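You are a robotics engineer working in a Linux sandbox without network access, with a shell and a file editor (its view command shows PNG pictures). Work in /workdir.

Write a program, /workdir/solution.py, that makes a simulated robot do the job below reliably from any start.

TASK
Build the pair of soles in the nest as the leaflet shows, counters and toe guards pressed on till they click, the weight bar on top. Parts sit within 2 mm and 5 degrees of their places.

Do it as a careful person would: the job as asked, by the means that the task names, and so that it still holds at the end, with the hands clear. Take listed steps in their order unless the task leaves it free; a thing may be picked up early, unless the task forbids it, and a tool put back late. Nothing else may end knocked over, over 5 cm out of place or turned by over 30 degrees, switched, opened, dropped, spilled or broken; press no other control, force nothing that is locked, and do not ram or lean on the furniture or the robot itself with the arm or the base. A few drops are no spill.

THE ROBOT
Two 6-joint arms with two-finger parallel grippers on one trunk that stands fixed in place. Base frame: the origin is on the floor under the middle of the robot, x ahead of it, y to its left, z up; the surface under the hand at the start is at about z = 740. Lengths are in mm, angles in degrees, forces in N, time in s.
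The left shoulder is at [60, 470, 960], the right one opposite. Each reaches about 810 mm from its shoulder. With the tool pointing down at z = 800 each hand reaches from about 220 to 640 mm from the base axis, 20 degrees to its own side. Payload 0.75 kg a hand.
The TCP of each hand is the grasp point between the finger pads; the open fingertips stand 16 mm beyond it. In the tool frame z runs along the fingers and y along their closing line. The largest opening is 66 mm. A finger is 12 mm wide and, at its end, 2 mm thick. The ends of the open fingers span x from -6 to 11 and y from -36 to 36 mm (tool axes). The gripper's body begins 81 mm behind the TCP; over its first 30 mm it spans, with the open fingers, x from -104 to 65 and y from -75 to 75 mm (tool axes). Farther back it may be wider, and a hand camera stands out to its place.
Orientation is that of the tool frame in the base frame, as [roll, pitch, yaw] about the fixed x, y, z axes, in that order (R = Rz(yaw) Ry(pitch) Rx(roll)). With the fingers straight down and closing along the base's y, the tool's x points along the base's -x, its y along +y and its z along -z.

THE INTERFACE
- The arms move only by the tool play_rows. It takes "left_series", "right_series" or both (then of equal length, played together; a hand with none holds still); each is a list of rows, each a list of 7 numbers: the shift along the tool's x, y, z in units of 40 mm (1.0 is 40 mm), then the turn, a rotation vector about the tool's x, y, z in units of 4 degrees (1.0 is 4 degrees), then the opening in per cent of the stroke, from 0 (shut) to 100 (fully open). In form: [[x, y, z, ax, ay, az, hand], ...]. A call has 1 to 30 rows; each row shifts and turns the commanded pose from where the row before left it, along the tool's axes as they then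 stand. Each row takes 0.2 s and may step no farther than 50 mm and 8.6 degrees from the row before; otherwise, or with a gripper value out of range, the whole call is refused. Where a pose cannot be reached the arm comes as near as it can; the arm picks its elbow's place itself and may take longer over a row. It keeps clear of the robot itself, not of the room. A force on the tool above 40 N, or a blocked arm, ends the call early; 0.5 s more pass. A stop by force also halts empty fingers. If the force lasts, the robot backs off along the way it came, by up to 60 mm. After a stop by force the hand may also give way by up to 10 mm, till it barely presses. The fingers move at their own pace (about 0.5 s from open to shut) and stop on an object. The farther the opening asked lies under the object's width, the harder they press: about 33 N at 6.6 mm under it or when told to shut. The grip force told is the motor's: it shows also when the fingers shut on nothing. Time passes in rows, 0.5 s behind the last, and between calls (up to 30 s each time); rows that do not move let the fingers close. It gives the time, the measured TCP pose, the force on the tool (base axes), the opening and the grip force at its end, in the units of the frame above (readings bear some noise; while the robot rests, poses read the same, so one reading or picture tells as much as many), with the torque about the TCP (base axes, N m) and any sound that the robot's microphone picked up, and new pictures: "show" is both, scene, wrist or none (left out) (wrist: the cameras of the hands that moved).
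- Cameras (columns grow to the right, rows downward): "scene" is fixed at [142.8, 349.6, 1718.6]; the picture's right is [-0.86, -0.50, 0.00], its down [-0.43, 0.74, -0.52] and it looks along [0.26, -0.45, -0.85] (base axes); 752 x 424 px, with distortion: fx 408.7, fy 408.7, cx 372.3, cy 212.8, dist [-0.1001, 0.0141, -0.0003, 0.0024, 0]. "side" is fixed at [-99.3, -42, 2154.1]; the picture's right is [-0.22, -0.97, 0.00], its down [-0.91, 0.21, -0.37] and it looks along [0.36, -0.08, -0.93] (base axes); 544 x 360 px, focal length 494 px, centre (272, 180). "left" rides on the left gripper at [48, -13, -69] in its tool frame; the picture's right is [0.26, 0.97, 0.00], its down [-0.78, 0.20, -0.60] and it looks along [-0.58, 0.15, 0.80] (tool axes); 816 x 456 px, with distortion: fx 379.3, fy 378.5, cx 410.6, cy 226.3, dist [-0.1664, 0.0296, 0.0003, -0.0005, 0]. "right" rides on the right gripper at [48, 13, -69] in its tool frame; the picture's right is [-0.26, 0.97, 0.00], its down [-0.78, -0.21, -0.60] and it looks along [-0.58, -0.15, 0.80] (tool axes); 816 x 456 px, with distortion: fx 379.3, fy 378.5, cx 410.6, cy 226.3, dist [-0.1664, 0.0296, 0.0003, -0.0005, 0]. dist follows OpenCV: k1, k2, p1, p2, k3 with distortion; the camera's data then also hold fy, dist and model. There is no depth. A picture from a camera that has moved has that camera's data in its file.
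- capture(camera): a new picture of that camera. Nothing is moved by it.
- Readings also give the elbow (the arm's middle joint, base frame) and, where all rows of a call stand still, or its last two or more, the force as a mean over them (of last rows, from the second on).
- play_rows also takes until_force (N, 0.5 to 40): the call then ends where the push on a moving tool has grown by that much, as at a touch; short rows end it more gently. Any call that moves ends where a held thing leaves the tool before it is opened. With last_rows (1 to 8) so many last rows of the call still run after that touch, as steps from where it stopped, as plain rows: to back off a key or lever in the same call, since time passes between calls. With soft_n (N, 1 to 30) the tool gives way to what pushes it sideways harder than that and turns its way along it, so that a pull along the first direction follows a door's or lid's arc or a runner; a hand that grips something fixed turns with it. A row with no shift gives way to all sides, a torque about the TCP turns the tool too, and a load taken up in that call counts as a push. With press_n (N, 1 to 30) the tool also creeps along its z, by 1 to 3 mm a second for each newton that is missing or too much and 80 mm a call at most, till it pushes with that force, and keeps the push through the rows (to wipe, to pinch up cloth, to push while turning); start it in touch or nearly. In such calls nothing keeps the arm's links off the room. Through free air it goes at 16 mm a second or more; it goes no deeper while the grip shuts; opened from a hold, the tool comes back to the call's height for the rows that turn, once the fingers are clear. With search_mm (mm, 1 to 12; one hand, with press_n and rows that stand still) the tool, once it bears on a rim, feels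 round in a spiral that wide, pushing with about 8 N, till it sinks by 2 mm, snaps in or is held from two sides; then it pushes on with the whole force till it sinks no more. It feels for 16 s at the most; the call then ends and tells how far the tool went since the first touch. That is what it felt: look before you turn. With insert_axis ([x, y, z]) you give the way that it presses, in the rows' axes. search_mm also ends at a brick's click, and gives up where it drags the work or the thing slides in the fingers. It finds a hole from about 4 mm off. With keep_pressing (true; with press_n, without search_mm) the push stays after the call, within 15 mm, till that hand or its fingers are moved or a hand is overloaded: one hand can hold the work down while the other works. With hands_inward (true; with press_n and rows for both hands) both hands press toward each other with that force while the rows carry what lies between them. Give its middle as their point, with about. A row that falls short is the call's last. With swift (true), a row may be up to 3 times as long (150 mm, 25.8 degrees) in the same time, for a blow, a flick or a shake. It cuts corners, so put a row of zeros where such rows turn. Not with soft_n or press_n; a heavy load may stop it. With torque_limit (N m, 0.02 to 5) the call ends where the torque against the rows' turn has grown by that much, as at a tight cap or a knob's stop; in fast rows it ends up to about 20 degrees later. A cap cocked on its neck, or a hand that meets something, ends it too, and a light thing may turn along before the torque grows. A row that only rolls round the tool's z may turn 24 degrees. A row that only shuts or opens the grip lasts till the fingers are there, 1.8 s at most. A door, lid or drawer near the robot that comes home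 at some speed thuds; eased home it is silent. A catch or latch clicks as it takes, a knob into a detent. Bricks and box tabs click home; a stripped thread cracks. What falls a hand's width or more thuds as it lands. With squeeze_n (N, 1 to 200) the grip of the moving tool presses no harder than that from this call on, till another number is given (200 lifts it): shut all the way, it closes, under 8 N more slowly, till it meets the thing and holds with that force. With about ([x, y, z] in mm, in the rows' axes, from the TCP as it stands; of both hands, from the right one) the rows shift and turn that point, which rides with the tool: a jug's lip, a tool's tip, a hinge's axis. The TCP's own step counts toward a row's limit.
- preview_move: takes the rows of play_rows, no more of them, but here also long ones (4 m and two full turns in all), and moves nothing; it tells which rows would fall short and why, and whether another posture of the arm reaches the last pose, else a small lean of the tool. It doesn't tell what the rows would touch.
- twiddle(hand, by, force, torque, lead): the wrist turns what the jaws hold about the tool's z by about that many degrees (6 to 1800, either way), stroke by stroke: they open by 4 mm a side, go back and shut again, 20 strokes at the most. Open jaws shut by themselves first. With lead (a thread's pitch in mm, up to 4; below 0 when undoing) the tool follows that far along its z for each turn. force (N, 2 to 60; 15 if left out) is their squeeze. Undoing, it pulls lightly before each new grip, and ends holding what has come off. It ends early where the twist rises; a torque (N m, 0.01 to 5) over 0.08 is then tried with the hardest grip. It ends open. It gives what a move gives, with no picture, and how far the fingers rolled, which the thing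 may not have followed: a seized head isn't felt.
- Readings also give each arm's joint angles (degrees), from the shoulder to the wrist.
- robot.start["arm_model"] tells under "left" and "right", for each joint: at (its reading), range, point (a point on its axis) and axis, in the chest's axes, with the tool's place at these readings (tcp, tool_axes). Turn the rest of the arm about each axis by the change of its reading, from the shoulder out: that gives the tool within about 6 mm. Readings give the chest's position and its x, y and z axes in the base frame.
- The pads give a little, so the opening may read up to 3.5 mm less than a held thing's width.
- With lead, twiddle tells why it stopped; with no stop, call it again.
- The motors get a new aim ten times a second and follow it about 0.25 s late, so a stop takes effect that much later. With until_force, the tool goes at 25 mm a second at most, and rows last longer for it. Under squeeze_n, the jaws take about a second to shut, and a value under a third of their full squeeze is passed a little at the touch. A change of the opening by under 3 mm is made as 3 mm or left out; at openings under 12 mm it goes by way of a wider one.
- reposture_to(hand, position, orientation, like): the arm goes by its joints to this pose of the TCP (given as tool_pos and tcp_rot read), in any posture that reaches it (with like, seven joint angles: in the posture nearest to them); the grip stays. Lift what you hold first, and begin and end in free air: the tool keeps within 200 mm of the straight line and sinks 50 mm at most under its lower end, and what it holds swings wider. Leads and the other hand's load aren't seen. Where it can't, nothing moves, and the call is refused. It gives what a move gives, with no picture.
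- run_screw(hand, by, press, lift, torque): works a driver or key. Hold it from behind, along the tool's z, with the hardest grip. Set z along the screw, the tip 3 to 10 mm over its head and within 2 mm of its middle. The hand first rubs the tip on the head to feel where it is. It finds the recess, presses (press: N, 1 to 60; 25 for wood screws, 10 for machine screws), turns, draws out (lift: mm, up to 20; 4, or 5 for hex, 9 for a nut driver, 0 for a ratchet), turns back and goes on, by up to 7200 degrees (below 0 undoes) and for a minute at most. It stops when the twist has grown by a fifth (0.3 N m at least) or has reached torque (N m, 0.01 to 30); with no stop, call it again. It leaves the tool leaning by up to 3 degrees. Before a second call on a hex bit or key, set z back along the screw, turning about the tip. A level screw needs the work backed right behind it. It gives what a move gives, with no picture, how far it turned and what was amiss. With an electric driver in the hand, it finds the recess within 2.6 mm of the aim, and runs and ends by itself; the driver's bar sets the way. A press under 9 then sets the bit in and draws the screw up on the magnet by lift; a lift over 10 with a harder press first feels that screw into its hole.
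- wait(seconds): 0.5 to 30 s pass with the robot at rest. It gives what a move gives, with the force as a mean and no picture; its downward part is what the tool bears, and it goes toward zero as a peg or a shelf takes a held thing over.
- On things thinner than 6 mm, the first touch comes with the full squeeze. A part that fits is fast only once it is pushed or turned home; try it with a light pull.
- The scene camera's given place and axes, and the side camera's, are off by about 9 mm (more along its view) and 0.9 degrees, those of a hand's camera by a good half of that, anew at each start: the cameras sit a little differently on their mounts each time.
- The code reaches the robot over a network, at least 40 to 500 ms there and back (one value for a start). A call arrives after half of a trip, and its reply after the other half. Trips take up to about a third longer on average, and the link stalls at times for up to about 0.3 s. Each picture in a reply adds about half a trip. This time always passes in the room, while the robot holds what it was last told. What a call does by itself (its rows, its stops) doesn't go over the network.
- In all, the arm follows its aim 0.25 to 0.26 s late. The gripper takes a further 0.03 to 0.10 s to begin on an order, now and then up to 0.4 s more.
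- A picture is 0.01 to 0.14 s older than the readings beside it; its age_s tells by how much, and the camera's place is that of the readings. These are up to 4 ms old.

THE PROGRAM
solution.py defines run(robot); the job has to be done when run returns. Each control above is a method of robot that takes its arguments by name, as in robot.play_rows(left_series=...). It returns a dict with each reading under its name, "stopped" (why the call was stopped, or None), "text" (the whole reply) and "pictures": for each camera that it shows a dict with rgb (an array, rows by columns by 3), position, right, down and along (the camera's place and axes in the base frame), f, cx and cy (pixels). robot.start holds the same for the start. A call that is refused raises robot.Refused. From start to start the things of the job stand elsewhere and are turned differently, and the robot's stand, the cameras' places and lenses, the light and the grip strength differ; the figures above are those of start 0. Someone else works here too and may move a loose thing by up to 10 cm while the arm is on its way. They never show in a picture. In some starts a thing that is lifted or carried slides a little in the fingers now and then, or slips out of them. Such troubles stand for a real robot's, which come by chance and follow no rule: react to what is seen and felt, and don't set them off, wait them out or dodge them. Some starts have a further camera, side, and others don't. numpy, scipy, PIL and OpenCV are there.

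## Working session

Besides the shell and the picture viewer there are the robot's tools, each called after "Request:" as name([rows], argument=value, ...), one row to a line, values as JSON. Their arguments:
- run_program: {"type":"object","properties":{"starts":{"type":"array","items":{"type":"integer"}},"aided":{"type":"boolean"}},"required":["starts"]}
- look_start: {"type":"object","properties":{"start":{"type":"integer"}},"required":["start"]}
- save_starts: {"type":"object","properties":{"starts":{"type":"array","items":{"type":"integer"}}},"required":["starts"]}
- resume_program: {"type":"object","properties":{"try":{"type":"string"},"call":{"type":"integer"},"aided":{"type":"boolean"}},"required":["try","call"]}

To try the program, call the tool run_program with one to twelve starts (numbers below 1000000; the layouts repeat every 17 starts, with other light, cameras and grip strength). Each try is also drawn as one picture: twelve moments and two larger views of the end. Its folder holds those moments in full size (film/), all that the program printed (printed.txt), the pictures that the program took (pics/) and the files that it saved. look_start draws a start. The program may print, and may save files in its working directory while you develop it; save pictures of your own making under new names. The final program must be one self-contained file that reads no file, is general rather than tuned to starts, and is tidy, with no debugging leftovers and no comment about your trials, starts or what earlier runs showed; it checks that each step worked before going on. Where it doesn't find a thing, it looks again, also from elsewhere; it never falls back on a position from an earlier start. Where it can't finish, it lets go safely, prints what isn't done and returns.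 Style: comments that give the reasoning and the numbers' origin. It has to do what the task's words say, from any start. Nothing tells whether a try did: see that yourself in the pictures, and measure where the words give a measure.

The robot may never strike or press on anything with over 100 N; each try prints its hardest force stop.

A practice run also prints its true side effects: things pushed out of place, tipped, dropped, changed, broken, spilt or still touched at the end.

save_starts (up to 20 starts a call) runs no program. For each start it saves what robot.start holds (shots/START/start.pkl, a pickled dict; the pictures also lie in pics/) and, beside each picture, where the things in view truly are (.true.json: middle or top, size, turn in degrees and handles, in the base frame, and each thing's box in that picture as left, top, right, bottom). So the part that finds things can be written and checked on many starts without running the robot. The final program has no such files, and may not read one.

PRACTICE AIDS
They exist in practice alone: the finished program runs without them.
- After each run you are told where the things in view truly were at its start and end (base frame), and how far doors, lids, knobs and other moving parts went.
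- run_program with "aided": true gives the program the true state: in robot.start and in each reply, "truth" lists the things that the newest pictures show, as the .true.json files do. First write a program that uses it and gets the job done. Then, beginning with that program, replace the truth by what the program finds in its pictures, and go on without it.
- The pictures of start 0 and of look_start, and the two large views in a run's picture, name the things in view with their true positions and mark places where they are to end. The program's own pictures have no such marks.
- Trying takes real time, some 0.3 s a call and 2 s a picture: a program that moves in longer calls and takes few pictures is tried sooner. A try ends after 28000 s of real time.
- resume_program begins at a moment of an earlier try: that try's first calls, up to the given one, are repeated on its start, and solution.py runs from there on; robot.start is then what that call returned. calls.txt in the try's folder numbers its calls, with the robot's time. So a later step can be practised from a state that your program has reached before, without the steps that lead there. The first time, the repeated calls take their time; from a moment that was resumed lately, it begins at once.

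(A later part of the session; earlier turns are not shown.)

```bash
cd /workdir && cat src/i_bench.py src/j_grasp.py
```

```text
# ---------------------------------------------------------------- looking and moving about

# The parts in the leaflet's order, each with the foot that it goes on.
ORDER = [(kind, foot) for kind in ('outsole', 'midsole', 'shank', 'heel cushion', 'side pad',
                                   'ball pad', 'toe guard', 'heel counter', 'insole')
         for foot in SIDES] + [('weight bar', None)]
# Places (x, y, heading, pitch) from which the left camera covers its half of the table.
SURVEY = ((260, 340, -20, -15), (260, 180, -20, -15), (260, 60, -20, -15), (290, -20, -20, 0),
          (400, 40, -25, 5), (400, 100, 0, -15), (470, 220, -40, -15), (470, 340, -15, -15),
          (470, 380, 40, -15), (470, 460, 40, -15), (470, 500, 0, -15), (300, 500, 0, -15))
SURVEY_HEIGHT = 940.0
TRAVEL = POCKET_FLOOR + PIN_HEIGHT + 22  # what is carried stays this high, over the nest's pins
ON_TABLE = spread((20, 20, 0.15), (0.05, 0.05, 20))
ANYHOW = spread((20, 20, 8), (10, 10, 20))


class Bench:
    """The two arms and what is known of the table."""

    def __init__(self, robot):
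        self.arms = {side: Arm(robot, side) for side in SIDES}
        self.map = Map({side: arm.calibration for side, arm in self.arms.items()})
        self.nest, self.leaflet = Thing('nest'), None
        self.parts = [Thing(f'{foot} {kind}' if f'{foot} {kind}' in SHAPES else kind)
                      for kind, foot in ORDER]
        self.built = {}  # (kind, foot): the part that sits there
        self.bare = np.zeros(CELLS.shape[:2], bool)  # where the table itself was seen
        self.working = None  # the arm that is not parked

    def others(self, *things):
        return [other for other in self.map.things if other not in things and not other.holder]

    def missing(self):
        return [part for part in self.parts if part not in self.map.things]

    # ---- moving

    def clear_of_leaflet(self, arm, hand, margin=12):
        points = [BODY, finger_points(arm.opening)[::7]]
        points += [apply(thing.value, thing.shape.outline) for thing in self.map.things
                   if thing.holder is arm]
        return not (self.leaflet and self.leaflet.touches(apply(hand, np.vstack(points)), margin))

    def route(self, arm, goal):
        """Corners of a way up, across and to above the goal, round the leaflet if need be."""
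        start = arm.calibration.hand(arm.aim)
        held = [apply(t.pose, t.shape.outline)[:, 2].min() for t in self.map.things if t.holder is arm]
        level = TRAVEL + max([TIP[2]] + [arm.hand[2, 3] - z for z in held])
        if norm(goal[:2, 3] - start[:2, 3]) < 8 and norm(to_twist(inverse(start) @ goal)[3:]) < 0.2:
            return [goal]

        def drawn_in(hand, by):
            inward = -by * about_z(arm.bearing(hand))[:, 0]
            return shift(*inward[:2], max(0, level - hand[2, 3])) @ hand

        for by in (0, 50, 100, 150, 200):
            corners = [start, drawn_in(start, 0), drawn_in(start, by), drawn_in(goal, by),
                       drawn_in(goal, 0), goal]
            corners = [b for a, b in zip([0, *corners], corners) if not np.allclose(a, b)]
            poses = [p for a, b in zip(corners, corners[1:]) for p in arm.between(a, b, 25)]
            if all(arm.solve(p, 1.5 * DEG) is not None and (
                    p[2, 3] < level - 1 or self.clear_of_leaflet(arm, p, 8)) for p in poses):
                return corners[1:] or [goal]
        raise Setback('no free way there')

    def park(self, arm):
        arm.move(*self.route(arm, hand_pose((330, 520 * SIDES[arm.side], 1000))))
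        self.working = None

    def go(self, arm, goal, **options):
        """Brings an arm down on a pose, with the other one out of the way."""
        if self.working not in (None, arm):
            self.park(self.working)
        self.working = arm
        arm.land(*self.route(arm, raised(goal, 20))[:-1], goal, **options)

    def viewpoints(self, arm, point, distance):
        """Hand poses, handiest first, that show the point just over the fingertips."""
        target = arm.mount[:3, 3] * [1, 0, 1] + distance * about_y(-20 * DEG)[:, 2]
        bearing = arm.bearing(shift(*point))
        views = []
        for turn, pitch in itertools.product(range(-135, 136, 15), (-15, 0, 12, 24)):
            hand = hand_pose(point, bearing + turn * DEG, pitch * DEG) @ shift(*-target)
            joints = arm.solve(raised(hand, 20))
            if (joints is not None and arm.solve(hand) is not None and hand[2, 3] > TRAVEL
                    and self.clear_of_leaflet(arm, hand, 20)):
                views.append((norm(joints - arm.joints) + abs(pitch) / 25, len(views), hand))
        return [hand for *_, hand in sorted(views)]

    def views(self, point, distance, count, arms=None, apart=40 * DEG):
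        """Up to count (arm, pose) pairs that show a point from different sides."""
        arms = arms or sorted(self.arms.values(), key=lambda arm: norm(
            arm.linkage.shoulder[:2] - point[:2]) - 80 * (arm is self.working))
        chosen = []
        for arm in arms:
            for hand in self.viewpoints(arm, point, distance):
                if len(chosen) < count and all(
                        abs(wrap(heading_of(hand) - heading_of(h))) > apart for _, h in chosen):
                    chosen.append((arm, hand))
        return chosen

    def pictures_from(self, views):
        pictures = []
        for arm, hand in views:
            self.go(arm, hand, grip=STROKE, show=True)
            pictures.append(Picture(arm, *arm.snapshot()))
        return pictures

    def survey_views(self, arm, turn=0):
        y = SIDES[arm.side]
        hands = [hand_pose((x, out * y, SURVEY_HEIGHT), (heading + turn) * y * DEG, pitch * DEG)
                 for x, out, heading, pitch in SURVEY]
        return [(arm, hand) for hand in hands if arm.solve(raised(hand, 20), 4 * DEG) is not None
                and self.clear_of_leaflet(arm, hand)]

    # ---- finding

    def lay(self, thing, pose):
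        """Enters a thing: flat on the table, unless it may lie on something else."""
        under = at_cells(heights(self.others(thing)), footprint(thing, pose))
        if thing is self.nest:
            self.map.put(thing, flat(*pose[:2, 3], POCKET_FLOOR, yaw_of(pose)), ON_TABLE)
        elif (thing.kind in ('shank', 'insole') or under.max() > TABLE + 1  # these two have rests
              or abs(pose[2, 3] - TABLE) > 9 or tilt_of(pose) > 12 * DEG):
            self.map.put(thing, pose, ANYHOW)
        else:
            self.map.put(thing, flat(*pose[:2, 3], TABLE, yaw_of(pose)), ON_TABLE)

    def find(self, things, pictures, above=0.0):
        """Searches the pictures for those things that are not on the map, and enters them."""
        for picture in pictures if self.leaflet else ():
            self.leaflet.blot_out(picture, self.map.camera(picture))
        for look in ('plate', 'tan', 'white', 'teal', 'steel', 'black', 'blue', 'orange', 'red',
                     'yellow'):  # things that may hide others come first
            missing = [t for t in things if t.shape.look == look and t not in self.map.things]
            views = list(zip(pictures, self.map.cameras(pictures)))
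            groups = [(name, group) for name, thing in {t.name: t for t in missing}.items()
                      for group in sightings(views, thing, above, self.others())]
            for name, group in sorted(groups, key=lambda pair: -sum(s.worth for s in pair[1])):
                thing = next((t for t in missing if t.name == name), None)
                if thing and sum(s.worth for s in group) > 0.45 and self.is_new(thing, group[0]):
                    self.enter(thing, group)
                    missing.remove(thing)
            if groups:
                for _ in range(5):
                    self.map.step(pictures)

    def is_new(self, thing, sighting):
        """Whether a sighting is neither on the leaflet nor a like thing that is already found."""
        picture, edges = next(iter(sighting.edges.items()))
        camera = self.map.camera(picture)
        if self.leaflet and self.leaflet.touches(
                np.linspace(sighting.pose[:3, 3], camera[:3, 3], 60), 5):
            return False
        labels = picture.draw(camera, [
            (other, other.pose) for other in self.map.things if other.shape.look == thing.shape.look])
        taken = cv2.dilate(labels * (labels != FINGER), np.ones((9, 9)))
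        return np.mean(at_pixels(taken, edges.pixels) > 0) < 0.45

    def enter(self, thing, group):
        self.lay(thing, group[0].pose)
        for sighting in group:
            # A part that looks the same when turned may have been fitted the other way round.
            turn = yaw_of(sighting.pose) - yaw_of(thing.pose)
            for picture, edges in sighting.edges.items():
                edges.points = edges.points @ about_z(turn - wrap(turn, period_of(thing.kind))).T
                picture.found[thing] = edges

    def note_bare_table(self, picture):
        camera = self.map.camera(picture)
        points = apply(inverse(camera), lift(CELLS.reshape(-1, 2), TABLE))
        pixels = project(points)
        grey = picture.image[..., 1] / picture.table_grey()
        plain = (norm(chroma_of(picture.image)) < 0.09) & (grey > 0.6) & (picture.fingers == 0)
        self.bare |= (in_view(pixels) & at_pixels(plain, pixels)
                      & (norm(points) < 2 * (camera[2, 3] - TABLE))).reshape(self.bare.shape)

    def survey(self):
        """Calibrates the cameras and arms, and finds the nest, the leaflet and the parts."""
        for arm in self.arms.values():
            self.park(arm)
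        pictures = []
        for turn in (0, 25, -25):
            for arm in self.arms.values():
                shots = []
                for _, hand in self.survey_views(arm, turn):
                    self.go(arm, hand, grip=STROKE, show=True)
                    shots.append(arm.snapshot())
                images = [rgb for rgb, _, _ in shots]
                arm.balance = white_balance(images)
                arm.mount = find_mount(arm.side, arm.opening, images)
                pictures += [Picture(arm, *shot) for shot in shots]
            self.find([self.nest], pictures)
            if self.nest in self.map.things:
                break
        else:
            raise Setback('the nest is nowhere to be seen')
        self.leaflet = Leaflet(pictures, self.map.cameras(pictures), self.nest.pose)
        # More views of the nest, from several sides, tell the joints' errors apart.
        for arm in sorted(self.arms.values(), key=lambda arm: arm is not self.working):
            for view in self.views(self.nest.pose[:3, 3], 270, 3, [arm]):
                pictures += self.pictures_from([view])
                for reach in (36, 24, 16, 10, 6):
                    self.map.match(pictures[-1], reach)
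                    self.map.step(pictures)
        self.map.fit(pictures, (5, 3))
        self.find(self.parts, pictures)
        self.map.fit(pictures, (6, 3))
        self.leaflet = Leaflet(pictures, self.map.cameras(pictures), self.nest.pose)
        self.map.commit()
        for picture in pictures:
            self.note_bare_table(picture)

    def absorb(self, pictures, reach=12, wanted=()):
        """Refines the map with new pictures, and searches them for the wanted things.

        A thing that a picture doesn't bear out may have been nudged; if that doesn't explain it,
        it is left out of that picture.
        """
        for thing in self.map.things:
            self.map.loosen(thing, spread((0.05, 0.05, 0.01), (0, 0, 0.03)))
        doubted = set()
        while True:
            self.map.fit(pictures, (reach, reach * 2 // 3, 5, 3))
            amiss = [(picture, thing) for picture in pictures for thing in self.map.things
                     if thing not in picture.ignored and 0 <= self.borne_out([picture], thing) < 0.35]
            if not amiss:
                break
            self.map.revert(pictures)
            for picture, thing in amiss:
                if thing in doubted or thing is self.nest:
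                    picture.ignored.add(thing)
            for thing in {thing for _, thing in amiss} - doubted - {self.nest}:
                self.map.loosen(thing, spread((1.5, 1.5, 0), (0, 0, 1)))
                doubted.add(thing)
        for above in (0, 22):  # on the table, or as high as the soles in the nest
            if any(thing not in self.map.things for thing in wanted):
                self.find(wanted, pictures, above)
                self.map.fit(pictures, (5, 3))
        self.map.commit()
        for picture in pictures:
            self.note_bare_table(picture)

    def borne_out(self, pictures, thing):
        """The share of a thing's edges that the pictures confirm; -1 if too little of it shows."""
        hits, expected = self.map.support(pictures, thing)
        if expected < 12:
            return -1
        return 0 if all(thing in picture.ignored for picture in pictures) else hits / expected

    def hunt(self, thing, near=None):
        """Looks for a thing where it was last, on the large things, and all over the table."""
        self.map.forget(thing)
        places = [] if near is None else [(near, 200, 3), (near, 320, 4)]
        places += [(base.pose[:3, 3], 230, 2) for base in self.others()
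                   if base.shape.radius > 90 and thing.kind == 'shank']
        rounds = [lambda at=at, rest=rest: self.views(np.r_[at[:2], TABLE + 10], *rest)
                  for at, *rest in places]
        rounds += [lambda arm=arm, turn=turn: self.survey_views(arm, turn)
                   for turn in (20, -20) for arm in self.arms.values()]
        for views in rounds:
            pictures = self.pictures_from(views())
            if pictures:
                self.absorb(pictures, wanted=self.missing())
            note('  hunt', thing.name, len(pictures), thing in self.map.things and thing.pose[:3, 3], picture=pictures[0] if pictures else None)
            if thing in self.map.things:
                return

# ---------------------------------------------------------------- choosing a grasp

WAIST = (-20.0, -3.4)  # where a right sole is narrowest and its sides are parallel
# Per kind: the fingertips' height over its underside, and how far it sinks below its seat's rim.
# A wall is taken high enough for the inner finger to stay clear of the midsole.
HOLD = {'outsole': (4.0, POCKET_DEPTH), 'midsole': (5.0, 6.0), 'shank': (0.5, 4.0),
        'heel cushion': (2.0, 8.0), 'side pad': (2.0, 8.0), 'ball pad': (2.0, 8.0),
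        'toe guard': (12.0, 8.0), 'heel counter': (18.0, 8.0), 'insole': (0.7, 26.0),
        'weight bar': (3.0, PIN_HEIGHT - 22)}
PITCHES = (0, 10, -10, 20, -20, 28, -28, 35, -35, 42, -42, 47, 52)  # till the body meets the table
LEEWAY = 11.0  # the fingers open by this much more than the width of what they take
FACE = np.mgrid[-3.5:8.5:13j, 0:0:1j, -8:16:49j].reshape(3, -1).T  # a finger's inner face


class Grasp:
    """A hand's pose in a thing's frame, the width between the fingers, and a cost."""

    def __init__(self, tips, heading, pitch, top, width, cost, leeway=LEEWAY, askew=False):
        # A leaning finger has one corner lower. The middle of what it touches goes to the point,
        # since a curved wall turns in the pinch until it stands square there.
        face = apply(hand_pose((0, 0, 0), heading, pitch), FACE)
        lowest = face[:, 2].min()
        middle = face[face[:, 2] <= lowest + top - tips[2]].mean(0)
        self.hand = hand_pose(tips - np.r_[middle[:2], lowest], heading, pitch)
        self.tips, self.width, self.opening = tips[2], width, min(width + leeway, STROKE)
        self.askew = askew  # the thing may turn as the fingers shut, so this only serves to fetch it
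        self.cost = cost + (pitch / (20 * DEG)) ** 2 + 0.5 * (pitch < 0)


def grasps(thing):
    """All ways to take a thing, with the closing line level."""
    kind, z, top = thing.kind, HOLD[thing.kind][0], thing.shape.height
    a, b = thing.shape.outline[:, :2].max(0)
    if kind in WALLS:  # pinched, best at the middle, where it is pressed on most evenly
        along = np.linspace(0.1, 0.9, 13)
        inner, outer = (wall_point(kind, thing.foot, along, across, lambda h: h) for across in (0, 1))
        lines = [((*(p + q)[:2] / 2, np.clip(p[2] - 10, HOLD['toe guard'][0] - 1, z)),
                  np.arctan2(*(q - p)[1::-1]) + np.pi / 2, p[2], 3.4, 70 * (t - 0.5) ** 2)
                 for p, q, t in zip(inner, outer, along)]
    elif thing.foot:
        width = {'outsole': 51.0, 'midsole': 41.8, 'insole': 40.3}[kind]
        lines = [((WAIST[0], -SIDES[thing.foot] * WAIST[1], z), 0, top, width, 0)]
    elif kind == 'weight bar':
        lines = [((0, 0, z), np.pi / 2, top, 2 * a, 0)]
    elif period_of(kind) < 1:
        lines = [((0, 0, z), heading * DEG, top, 2 * a, 0) for heading in range(0, 180, 20)]
    else:  # across, or else end to end
        lines = [((0, 0, z), 0, top, 2 * b, 0), ((0, 0, z), np.pi / 2, top, 2 * a, 4)]
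    if kind in ('shank', 'ball pad'):
        lines += [((0, 0, z), turn * DEG, top, 2 * b, 12 + abs(turn) / 5, LEEWAY + abs(turn) / 3, True)
                  for turn in (-35, -18, 18, 35)]
    if kind == 'shank':  # it may lie in a tight place
        lines += [((x, 0, z), 0, top, 2 * b, 2 + abs(x) / 8 + (LEEWAY - leeway) / 2, leeway)
                  for x in (-18, -9, 0, 9, 18) for leeway in (LEEWAY, 6)]
    if thing.pose[2, 3] > TABLE + 3 and kind not in WALLS:  # it may be half sunk into something
        lines += [((x, y, z + rise), heading, top, width, cost + 2 * rise, *rest)
                  for (x, y, _), heading, _, width, cost, *rest in lines
                  for rise in (1.5, 3, 4.5) if z + rise <= top - 1.5]
    return [Grasp(tips, heading + flip, pitch * DEG, *rest)
            for tips, heading, *rest in lines for flip in (0, np.pi) for pitch in PITCHES]


def turns_of(kind):
    """The turns that leave a thing as it was."""
    step = max(period_of(kind), 30 * DEG)
    return [flat(0, 0, 0, yaw) for yaw in np.arange(0, 2 * np.pi - 0.01, step)]


class Planner:
    """Weighs grasps for one thing against the arms' reach and whatever stands around."""

    def __init__(self, bench, thing):
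        self.bench, self.thing, self.grasps = bench, thing, grasps(thing)
        self.heights = heights(bench.others(thing))
        self.near, self.far = grown(self.heights, 2), grown(self.heights, 8)
        known = grown(heights(bench.others()), 4) > TABLE
        self.unknown = grown((~bench.bare & ~known).astype('u1'), 3)

    def strain(self, arm, hand):
        """The cost of a pose to an arm: infinite out of reach, high near a limit."""
        joints = arm.solve(hand, 2.5 * DEG)
        if joints is None or arm.solve(raised(hand, TRAVEL + 40 - hand[2, 3]), 2.5 * DEG) is None:
            return np.inf
        spare = np.minimum(joints - arm.linkage.low, arm.linkage.high - joints).min()
        return (max(0, 1 - spare / (20 * DEG)) * 4 + 5 * (arm.solve(hand, 4 * DEG) is None)
                + max(0, 1 - (joints[2] - arm.linkage.crank) / (60 * DEG)) * 5)

    def crowding(self, arm, hand, opening):
        """The cost of what stands near the hand: infinite if it would be touched."""
        fingers, body = apply(hand, finger_points(opening)), apply(hand, BODY)
        level = np.maximum(fingers[:, 2], fingers[:, 2].min() + 2)
        if ((at_cells(self.heights, fingers) > level).any()
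                or (at_cells(self.far, body) > body[:, 2] - 8).any()
                or self.bench.leaflet.touches(np.vstack([body, fingers]), 6)):
            return np.inf
        low = fingers[fingers[:, 2] < TABLE + 14]
        return (5 * (at_cells(self.near, fingers) > level).any()
                + 1.5 * (at_cells(self.far, fingers) > level + 2).any()
                + 3 * at_cells(self.unknown, low).sum() / max(len(low), 1)
                + 3 * at_cells(self.unknown, body[body[:, 2] < TABLE + 30]).any()
                + 2 * self.bench.leaflet.touches(body, 25))

    def best(self, start, goals, exact=True):
        """The cheapest (cost, arm, grasp, goal) that takes the thing from start to one of goals."""
        options = []
        for arm, grasp in itertools.product(self.bench.arms.values(), self.grasps):
            first = np.inf if exact and grasp.askew else grasp.cost + self.strain(arm, start @ grasp.hand)
            for k, goal in enumerate(goals if first < np.inf else ()):
                turn = abs(wrap(yaw_of(goal) - yaw_of(start)))
                cost = first + 2 * self.strain(arm, goal @ grasp.hand) + 0.2 * turn
                if cost < np.inf:
                    options.append((cost, arm, grasp, k))
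        best = (np.inf, None, None, None)
        for cost, arm, grasp, k in sorted(options, key=lambda option: option[0]):
            if cost >= best[0]:
                break
            cost += self.crowding(arm, start @ grasp.hand, grasp.opening)
            if cost < best[0]:
                cost += self.crowding(arm, goals[k] @ grasp.hand, grasp.opening)
            if cost < best[0]:
                best = (cost, arm, grasp, k)
        return best

    def free_spots(self):
        """Poses on the bare table where the thing has room, with the fingers, in the arms' middle."""
        taken = grown(((self.heights > TABLE) | (self.unknown > 0)).astype('u1'), 12)
        spots = []
        for x, y, yaw in itertools.product(range(240, 560, 20), range(-400, 401, 20),
                                           np.arange(0, period_of(self.thing.kind), np.pi / 4)):
            pose = flat(x, y, TABLE, yaw)
            if not at_cells(taken, footprint(self.thing, pose)).any():
                spots.append(pose)
        return spots

    def by_way_of_table(self, start, goals=()):
        """The cheapest way to a spot from which the goals are in reach: (cost, arm, grasp, spot)."""
        best = (np.inf, None, None, None)
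        if self.best(start, [start], exact=False)[0] == np.inf:
            return best
        shoulders = np.array([arm.linkage.shoulder[:2] for arm in self.bench.arms.values()])
        if not goals:
            shoulders = shoulders[None, norm(shoulders - start[:2, 3]).argmin()]
        spots = sorted(self.free_spots(), key=lambda pose: max(
            norm(shoulders - pose[:2, 3]).max(), 400) + 0.2 * norm(start[:2, 3] - pose[:2, 3]))
        for tried, spot in enumerate(spots[:120]):
            if tried >= 16 and best[0] < np.inf:
                break
            cost, arm, grasp, _ = self.best(start, [spot], exact=False)
            if cost < best[0] and goals:
                cost += self.best(spot, goals)[0]
            if cost < best[0]:
                best = (cost, arm, grasp, spot)
        return best

    def spot_for_held(self):
        """A near and easy spot where the hand can set down what it holds."""
        arm, grasp, best = self.thing.holder, self.thing.grasp, (np.inf, None)
        costs = [(norm((spot - self.thing.pose)[:2, 3]) / 50 + self.strain(arm, spot @ grasp.hand), spot)
                 for spot in self.free_spots()]
        for cost, spot in sorted(costs, key=lambda pair: pair[0]):
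            if cost < best[0]:
                cost += self.crowding(arm, spot @ grasp.hand, grasp.opening)
                best = (cost, spot) if cost < best[0] else best
        if best[1] is None:
            raise Setback('there is no room to set it down')
        return best[1]
```

```bash
cd /workdir && cat src/k_job.py; cat tmp/logger.py; cat tmp/x3.py; cat tmp/x12.py
```

```text
# ---------------------------------------------------------------- handling one part

GUIDED = (*WALLS, 'midsole', 'insole', 'weight bar')  # led down by hand; the others drop in from the rim
HOVER = 2.5  # over a rim, so that a landing's scatter of 2 mm doesn't touch it


def feelers(thing):
    """The points of a thing that have to lie true; a round one has only its middle."""
    return thing.shape.outline if period_of(thing.kind) > 1 else np.zeros((1, 3))


def nearest_turn(seat, thing):
    """The seat, turned to the thing as far as that leaves the thing looking the same."""
    turn = yaw_of(thing.pose) - yaw_of(seat)
    return seat @ flat(0, 0, 0, turn - wrap(turn, period_of(thing.kind)))


def misfit(thing, seat):
    """How far the worst point of a thing lies off its seat: sideways, and above it."""
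    outline = SHAPES[thing.name].outline
    error = apply(thing.pose, outline) - apply(nearest_turn(seat, thing), outline)
    return np.array([norm(error[:, :2]).max(), error[:, 2].max()])


class Handler(Bench):
    """Takes parts up and sets them down."""

    def held(self):
        return next((thing for thing in self.map.things if thing.holder), None)

    def lying_on(self, base):
        """The loose parts that lie on a thing."""
        top = heights([base])
        return [part for part in self.others(base, self.nest, *self.built.values())
                if part.pose[2, 3] > base.pose[2, 3] + 1.5 - 3 * (base is self.nest)
                and (at_cells(top, footprint(part, part.pose)) > TABLE).any()]

    def check_on(self, thing, arm):
        """Makes sure, by the arm's newest picture, that a thing is still there and lies free."""
        self.map.loosen(thing, spread((1.5, 1.5, 0), (0, 0, 1)))
        picture, before = Picture(arm, *arm.snapshot()), thing.pose
        self.absorb([picture], wanted=self.missing())
        note(' view', self.map.support([picture], thing), to_twist(inverse(before) @ thing.pose) / spread(1, 1), thing.pose[:3, 3], picture=picture)
        if 0 <= self.borne_out([picture], thing) < 0.4:
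            self.hunt(thing, before[:3, 3])
            raise Setback('it is not where it was')
        if self.lying_on(thing):
            raise Setback('something lies on it')

    def take(self, thing, arm, grasp):
        clear = thing.shape.height - grasp.tips + 7
        self.go(arm, raised(thing.pose @ grasp.hand, clear + 45), grip=grasp.opening, show=True)
        self.check_on(thing, arm)
        arm.land(raised(thing.pose @ grasp.hand, clear), show=True)
        self.check_on(thing, arm)
        goal, leeway = thing.pose @ grasp.hand, (grasp.opening - grasp.width) / 2
        arm.true_up(goal, TIP + np.outer((-0.5, 0.5), (0, grasp.opening, 0)), clear, 0.3 * leeway)
        arm.lower(raised(goal, 0.5))
        arm.dip(goal[2, 3] + 0.5)
        found = inverse(arm.hand) @ thing.pose
        # 15 N hold the soft parts without marring them; the hard ones get the full squeeze.
        arm.set_grip(0, squeeze_n=200 if thing.kind in (*WALLS, 'weight bar', 'shank') else 15)
        note(' grip', arm.opening, grasp.width, arm.squeeze, (arm.hand - goal)[:3, 3], arm.push)
        if not 0.4 * grasp.width < arm.opening < grasp.width + 3:
            self.map.loosen(thing, spread((3, 3, 0), (0, 0, 5)))
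            raise Setback('the fingers did not find it')
        self.enter_held(thing, arm, grasp, found)
        arm.move(raised(arm.hand, 25))

    def enter_held(self, thing, arm, grasp, found):
        """Enters a thing as held: where the open hand found it, centred and squared by the fingers."""
        off = to_twist(found @ grasp.hand) * [1, 0, 1, 0, 1, 0]
        thing.grasp = grasp
        self.map.put(thing, from_twist(off) @ inverse(grasp.hand), spread((0.6, 0.6, 0.4), 1.5), arm)

    def enter_released(self, thing, level):
        pose = thing.pose
        self.map.put(thing, flat(*pose[:2, 3], level, yaw_of(pose)), spread((1, 1, 1.5), (2, 2, 1.5)))

    def measure_held(self, thing):
        """Measures the held thing and what is under it, and gives its pose in the hand."""
        arm = thing.holder
        # The pads give by 0.04 mm per newton; the rest of the lost width is the thing's own give.
        share = min(1.0, (arm.opening + 0.04 * arm.squeeze) / thing.grasp.width)
        thing.shape = SHAPES[thing.name].squashed(thing.grasp.hand, share)
        shot, before = arm.snapshot(), thing.value
        self.map.loosen(thing, spread((0.4, 0.3, 0.2), 0.5))
        picture = Picture(arm, *shot)
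        self.absorb([picture], 14)
        if self.borne_out([picture], thing) < 0.55:  # it may have slid or turned in the fingers
            note('  doubt', self.map.support([picture], thing), picture=picture)
            hand, camera = self.map.hand(picture), self.map.camera(picture)
            steps = np.eye(6)[[0, 2, 4, 5]] * spread(3, 8)
            best = max((Sighting([(picture, camera)], thing, hand @ shift(*TIP) @ from_twist(step)
                                 @ shift(*-TIP) @ before, spread(4, 10), self.others())
                        for step in np.vstack([0 * steps[0], steps, -steps, 2 * steps, -2 * steps])),
                       key=lambda sighting: sighting.hits)
            shape, picture = thing.shape, Picture(arm, *shot)
            self.map.put(thing, inverse(hand) @ best.pose, spread(1, 2), arm)
            thing.shape = shape
            self.absorb([picture], 8)
        note(' held', self.map.support([picture], thing), to_twist(inverse(before) @ thing.value) / spread(1, 1), arm.opening, picture.wobble / spread(1, 1), picture=picture)
        if self.borne_out([picture], thing) < 0.35:
            raise Setback('it does not show in the fingers as it should')
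        return from_twist(picture.wobble) @ thing.value

    def line_up(self, thing, seat, height, tolerance, dip=0.0):
        """Brings the held thing true over its seat, until a picture bears that out."""
        for attempt in range(5):
            held = self.measure_held(thing)
            goal = nearest_turn(seat(), thing) @ inverse(held)
            if not thing.holder.true_up(goal, apply(held, feelers(thing)), height,
                                        tolerance + 0.15 * attempt, dip):
                break
        return goal

    def lead_down(self, thing, seat):
        """Leads the held thing past its rim and down to its seat; gives whether it got there."""
        arm, rim = thing.holder, HOLD[thing.kind][1]
        goal = self.line_up(thing, seat, rim + HOVER, 0.45 if thing.kind == 'midsole' else 0.6, HOVER)
        arm.snapped = False
        if not arm.dip(goal[2, 3] + rim - 3):
            return False
        if thing.kind == 'midsole':  # the fingers can't follow it into the outsole
            self.measure_held(thing)
            note('  down', misfit(thing, seat()), arm.push)
            return misfit(thing, seat())[1] < rim - 0.5
        arm.lower(raised(goal, HOVER if thing.kind == 'insole' else 0.0), show=True)
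        self.measure_held(thing)
        note('  down', misfit(thing, seat()), arm.push)
        if misfit(thing, seat())[1] > 0.7 * rim and not arm.snapped:
            return False
        if thing.kind == 'insole':  # the walls leave it 2 mm of play, so it is lined up once more
            self.line_up(thing, seat, HOVER, 0.6)
            return True
        arm.dip(goal[2, 3])
        if thing.kind in WALLS and not arm.snapped:
            arm.press(35)
            return arm.snapped
        return True

    def put(self, thing, seat, turn):
        """Puts the held thing into its seat; seat is a function, as the pictures keep refining it."""
        arm, rim = thing.holder, HOLD[thing.kind][1]
        for _ in range(4):
            self.go(arm, raised(seat() @ turn @ inverse(thing.value), rim + 14), show=True)
            if thing.kind not in GUIDED:
                self.line_up(thing, seat, rim + HOVER, 0.45)
                break
            if self.lead_down(thing, seat):
                break
        else:
            raise Setback('it does not go in')
        note('  let go', misfit(thing, seat()), to_twist(inverse(nearest_turn(seat(), thing)) @ thing.pose) / spread(1, 1))
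        self.let_go(thing, seat()[2, 3])

    def let_go(self, thing, level):
        arm, pose = thing.holder, thing.pose
        self.enter_released(thing, level)
        arm.set_grip(thing.grasp.opening - 3)
        note('  opened', (arm.hand @ inverse(thing.grasp.hand))[:3, 3] - pose[:3, 3])
        arm.move(raised(arm.hand, 25))

    def set_down(self, thing, spot):
        """Sets the held thing on the table."""
        arm, goal = thing.holder, spot @ thing.grasp.hand
        self.go(arm, raised(goal, 10))
        arm.lower(raised(goal, 1))
        arm.dip(goal[2, 3] + 1)
        self.let_go(thing, TABLE)
        self.map.put(thing, thing.pose, spread((3, 3, 0.15), (0.05, 0.05, 5)))

    def free_hand(self):
        """After a setback: what the hand still holds is set down, what it lost is looked for."""
        arm, thing = self.working, self.held()
        if thing:
            arm.set_grip(0)
        if thing and arm.opening > 0.4 * thing.grasp.width:
            self.set_down(thing, Planner(self, thing).spot_for_held())
        elif thing:
            self.hunt(thing, thing.pose[:3, 3])
        elif arm and arm.grip == 0:
            arm.set_grip(min(arm.opening + LEEWAY - 3, STROKE))


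# ---------------------------------------------------------------- the job

class Job(Handler):
    """Fills the seats in the leaflet's order."""

    def seat(self, kind, foot):
        """Where a part belongs, going by the part that takes it."""
        if kind == 'weight bar':
            return self.nest.pose @ shift(z=OUTSOLE_FLOOR + 14 + 4)
        if kind == 'outsole':
            return self.nest.pose @ shift(y=POCKET_Y * SIDES[foot])
        if kind == 'midsole':
            return self.built['outsole', foot].pose @ shift(z=OUTSOLE_FLOOR)
        midsole = self.built['midsole', foot].pose
        if kind in RECESS:
            x, y = RECESS[kind]
            return midsole @ shift(x, -SIDES[foot] * y, 14 - SHAPES[kind].height)
        if kind in WALLS:
            return midsole @ shift(WALLS[kind][0], 0, 10 - OUTSOLE_FLOOR)
        return midsole @ shift(z=14)

    def allow_for_play(self):
        """A touch can shift the soles within their play of about a mm."""
        for part in self.built.values():
            self.map.loosen(part, spread((0.4, 0.4, 0), (0, 0, 0.2)))

    # ---- checking

    def fills_recess(self, picture, thing, seat):
        """Whether an insert's colour fills its recess and keeps inside it, give or take 2 pixels."""
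        outline = thing.shape.outline
        along = np.roll(outline, -1, 0) - np.roll(outline, 1, 0)
        outward = np.cross(along, (0, 0, 1)) / norm(along)[:, None]
        rings = [outline + offset * outward + [0, 0, thing.shape.height] for offset in (-1.6, 1.6)]
        rgb = at_pixels(picture.image, project(apply(inverse(self.map.camera(picture)) @ seat, rings)))
        if thing.shape.look in CHROMA:
            inside, outside = likeness(rgb, thing.shape.look) > 0.5
        else:
            inside, outside = rgb[..., 1] < 0.55 * np.median(rgb[1, :, 1])
        note('  fill', inside.mean(), outside.mean(), picture=picture)
        return inside.mean() > 0.9 and outside.mean() < 0.05

    def sits(self, thing, kind, foot):
        """Whether the map has a thing on its seat; one that lies on a rim is 3.6 mm high or more."""
        seat = self.seat(kind, foot)
        aside, above = misfit(thing, seat)
        return norm((thing.pose - seat)[:2, 3]) < 1.6 and aside < 3.0 and above < 1.8

    def inspect(self, thing, kind, foot):
        """Looks at a placed part from two sides, as one view can't tell a high edge from a far one."""
        self.allow_for_play()
        pictures = self.pictures_from(self.views(
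            self.seat(kind, foot)[:3, 3], 150 + thing.shape.radius, 2, apart=95 * DEG))
        if kind in RECESS:
            self.map.forget(thing)
            self.absorb(pictures)
            if all([self.fills_recess(p, thing, self.seat(kind, foot)) for p in pictures]):
                self.map.put(thing, self.seat(kind, foot), spread((0.5, 0.5, 0.1), (0.1, 0.1, 1)))
                return True
        else:
            self.absorb(pictures)
            note('  after', self.map.support(pictures, thing), misfit(thing, self.seat(kind, foot)), to_twist(inverse(nearest_turn(self.seat(kind, foot), thing)) @ thing.pose) / spread(1, 1), thing.pose[:3, 3], picture=pictures[-1])
            if self.borne_out(pictures, thing) > 0.5:
                return kind in WALLS or self.sits(thing, kind, foot)
        self.hunt(thing, self.seat(kind, foot)[:3, 3])
        return thing in self.map.things and self.sits(thing, kind, foot)

    # ---- building

    def choose(self, kind, foot):
        """The part for a seat: of two like ones, that on the nest, else that on the foot's side."""
        spare = [p for p in self.parts if p.kind == kind and p.foot in (foot, None)
                 and p not in self.built.values()]
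        if not any(p in self.map.things for p in spare):
            self.hunt(spare[0])
        spare = [p for p in spare if p in self.map.things]
        if not spare:
            raise Setback('it is nowhere to be seen')
        on_nest = self.lying_on(self.nest)
        return max(spare, key=lambda p: (p in on_nest, p.pose[1, 3] * SIDES.get(foot, 0)))

    def carry(self, thing, arm, grasp, spot):
        """Takes a thing to a spot on the table."""
        if arm is None:
            self.hunt(thing, thing.pose[:3, 3])
            raise Setback(f'no arm can take the {thing.name}')
        note(' carry', thing.name, thing.pose[:3, 3], arm.side, spot[:3, 3], yaw_of(spot) / DEG)
        self.take(thing, arm, grasp)
        self.set_down(thing, spot)

    def advance(self, kind, foot):
        """Makes the next move toward filling a seat: clears the way, hands the part on, or fits it."""
        thing = self.choose(kind, foot)
        for other in self.lying_on(self.nest) + self.lying_on(thing):
            if other is not thing:
                return self.carry(other, *Planner(self, other).by_way_of_table(other.pose)[1:])
        planner, turns = Planner(self, thing), turns_of(kind)
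        height = {'insole': HOVER, 'midsole': 3.0}.get(kind, (kind not in GUIDED) * (HOLD[kind][1] + HOVER))
        goals = [raised(self.seat(kind, foot) @ turn, height) for turn in turns]
        cost, arm, grasp, k = planner.best(thing.pose, goals)
        note(kind, foot, thing.pose[:3, 3], 'cost', cost, arm and arm.side, grasp and np.degrees(np.arcsin(grasp.hand[2, 0])))
        if cost > 10:
            roundabout, *leg = planner.by_way_of_table(thing.pose, goals)
            if roundabout + 6 <= cost:
                return self.carry(thing, *leg)
        self.take(thing, arm, grasp)
        self.allow_for_play()
        self.put(thing, lambda: self.seat(kind, foot), turns[k])
        if self.inspect(thing, kind, foot):
            self.map.settle(thing, self.seat(kind, foot)[2, 3])
            self.built[kind, foot] = thing
        note('RESULT', kind, foot, (kind, foot) in self.built)

    def fill(self, kind, foot):
        """Works on one seat till it is filled; gives the last setback if that fails."""
        trouble = 'it does not sit'
        for _ in range(10):
            checkpoint(self)
            try:
                self.free_hand()
                self.advance(kind, foot)
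            except Setback as setback:
                trouble = str(setback)
                note('SETBACK', setback)
            if (kind, foot) in self.built:
                return None
        return trouble

    def build(self):
        for kind, foot in ORDER:
            trouble = (kind, foot) not in self.built and self.fill(kind, foot)
            if trouble:
                print(f'Stopped at the {foot or ""} {kind}: {trouble}')
                return


def run(robot):
    job = Job(robot)
    job.survey()
    job.build()

import sys,pickle,time,os,traceback,glob,types,io,json
np.set_printoptions(precision=2,suppress=True,linewidth=250)
cv2.setNumThreads(1)
G={}
class Logged:
    def __init__(s,robot):
        s.r=robot;s.start=robot.start;s.Refused=robot.Refused;s.log=[];s.n=0;s.t=robot.start['time_s']
    def __getattr__(s,name):
        if name.startswith('__') or name=='r': raise AttributeError(name)
        def f(**kw):
            d=getattr(s.r,name)(**kw);s.n+=1;s.t=d.get('time_s',s.t)
            s.log.append((name,kw,{k:(v if k!='pictures' else {c:s.n for c in v}) for k,v in d.items()}))
            for l in d.get('text','').split('\n'):
                if 'sound' in l.lower() or 'heard' in l.lower(): print('   ##',l)
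            if d.get('stopped'): print('   ## stopped',d['stopped'])
            return d
        return f
def overlay(W,pic,sc=1,text='',crop=None):
    im=cv2.resize((np.sqrt(np.clip(pic.image,0,255)/255)*255).astype('u1'),None,fx=sc,fy=sc,interpolation=cv2.INTER_CUBIC);cam=W.camera(pic);scene=[(t,cam@W.seen(pic,t)) for t in W.things];lab=pic.draw(cam,scene)
    big=cv2.resize(lab//2,None,fx=sc,fy=sc,interpolation=cv2.INTER_NEAREST)
    for k,t in enumerate(W.things):
        e=pic.edges(cam,scene,lab,k,3);seen=W.seen(pic,t)
        for u,m in zip(project(apply(seen,e.points)),e.misses(seen)): cv2.circle(im,tuple(np.rint((u+.5)*sc-.5).astype(int)),1,(0,255,0) if abs(m)<1 else (255,0,0),-1)
        if len(e.points)<.5*e.expected or not e.expected:
            cs,_=cv2.findContours((big==k+1).astype('u1'),cv2.RETR_LIST,cv2.CHAIN_APPROX_NONE);cv2.drawContours(im,cs,-1,(255,0,255),1)
    cv2.putText(im,text,(5,20),0,.6,(255,255,0),2)
    return im
def note(*a,picture=None):
    R=G['R'];print('%4d %5.0f'%(R.n,R.t),*[round(float(x),2) if isinstance(x,(float,np.floating)) else x for x in a])
    if picture is not None:
        os.makedirs('o',exist_ok=True);cv2.imwrite('o/%04d.jpg'%R.n,overlay(G['job'].map,picture,1,'%d %s'%(R.n,a[0]))[...,::-1],[1,93])
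class _P(pickle.Pickler):
    def persistent_id(s,o):
        if isinstance(o,Logged): return ('robot',)
        if isinstance(o,type) and globals().get(o.__name__) is o: return ('class',o.__name__)
        if isinstance(o,Shape): return next((('shape',k) for k,v in SHAPES.items() if v is o),None)
        if isinstance(o,dict) and 'rgb' in o: return ('none',)
class _U(pickle.Unpickler):
    def persistent_load(s,p):
        return {'robot':lambda:G.get('R'),'class':lambda:globals()[p[1]],'shape':lambda:SHAPES[p[1]],'none':lambda:None}[p[0]]()
def checkpoint(job):
    R=G['R'];os.makedirs('ck',exist_ok=True)
    with open('ck/%04d_%.1f.pkl'%(R.n,R.t),'wb') as f: _P(f).dump(job)
def upgrade(job):
    for a in job.arms.values(): a.__dict__.setdefault('barred',[])
    return job
def restore(R):
    if R.start['time_s']==0: return None
    st=os.getcwd().split('_start')[1].split('_')[0]
    fs=sorted(glob.glob('/workdir/runs/*_start%s*/ck/*_%.1f.pkl'%(st,R.start['time_s'])))
    print('restoring',fs,os.getcwd())
    R.n=int(os.path.basename(fs[-1]).split('_')[0]);job=_U(open(fs[-1],'rb')).load()
    for a in job.arms.values(): a.reply=dict(a.reply,pictures={})
    upgrade(job)
    return job
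def run(robot):
    R=G['R']=Logged(robot);sys.stdout=open('out.txt','w',buffering=1);t0=time.process_time()
    try: main(R)
    except Exception: traceback.print_exc(file=sys.stdout);sys.stdout=sys.__stdout__;print(traceback.format_exc()[-600:])
    finally:
        print('cpu',time.process_time()-t0,'sim',R.t)
        pickle.dump(({k:v for k,v in robot.start.items() if k!='pictures'},R.log),open('log.pkl','wb'));sys.stdout=sys.__stdout__
def main(robot):
    job=G['job']=restore(robot)
    if job is None:
        job=G['job']=Job(robot);job.survey()
        for t in job.parts: note(t.name,t.pose[:3,3] if t in job.map.things else 'MISSING')
    job.build()
def main(robot):
    job=G['job']=restore(robot)
    bar=job.parts[-1]
    for lean in (28,35,20):
      try:
        P=Planner(job,bar);P.grasps=[g for g in P.grasps if abs(abs(np.degrees(np.arcsin(g.hand[2,0])))-lean)<1]
        opts=[]
        for arm in job.arms.values():
            for g in P.grasps:
                h=bar.pose@g.hand
                if P.strain(arm,h)+P.crowding(arm,h,g.opening)<np.inf:
                    opts.append((norm((arm.linkage.elbow_and_wrist(arm.solve(h,0))[1]-arm.linkage.shoulder)[:2]),len(opts),arm,g))
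        if not opts: note('none',lean);continue
        r,_,arm,g=min(opts);note('lean',lean,arm.side,'wrist r',r,'load r',norm((bar.pose[:3,3]-arm.linkage.shoulder)[:2]))
        mv=arm.move
        def stub(*a,**k):
            if arm.grip!=0: mv(*a,**k)
        arm.move=stub
        try: job.take(bar,arm,g)
        finally: del arm.move
        q0=arm.joints.copy();s0=arm.sent.copy();h0=arm.hand
        for lag in (4,5,5,6,6,7,7,8,8,9,9):
            if arm.hand[2,3]-h0[2,3]>45: break
            s=s0.copy();s[1]=arm.joints[1]-lag*DEG;s[4]=s0[4]+(q0[1]-arm.joints[1]);t=robot.t
            arm.send([s,s]);note('  lag',lag,'dt',robot.t-t,(arm.joints-q0)/DEG,'dz',arm.hand[2,3]-h0[2,3],arm.reply[arm.side+'_force'])
        arm.aim=arm.joints
        arm.play(arm.line([raised(h0,4)],4));arm.dip(h0[2,3]+1)
        job.let_go(bar,TABLE);job.map.put(bar,bar.pose,spread((3,3,.15),(.05,.05,5)))
      except Setback as e:
        note('SETBACK',e);job.free_hand()
```

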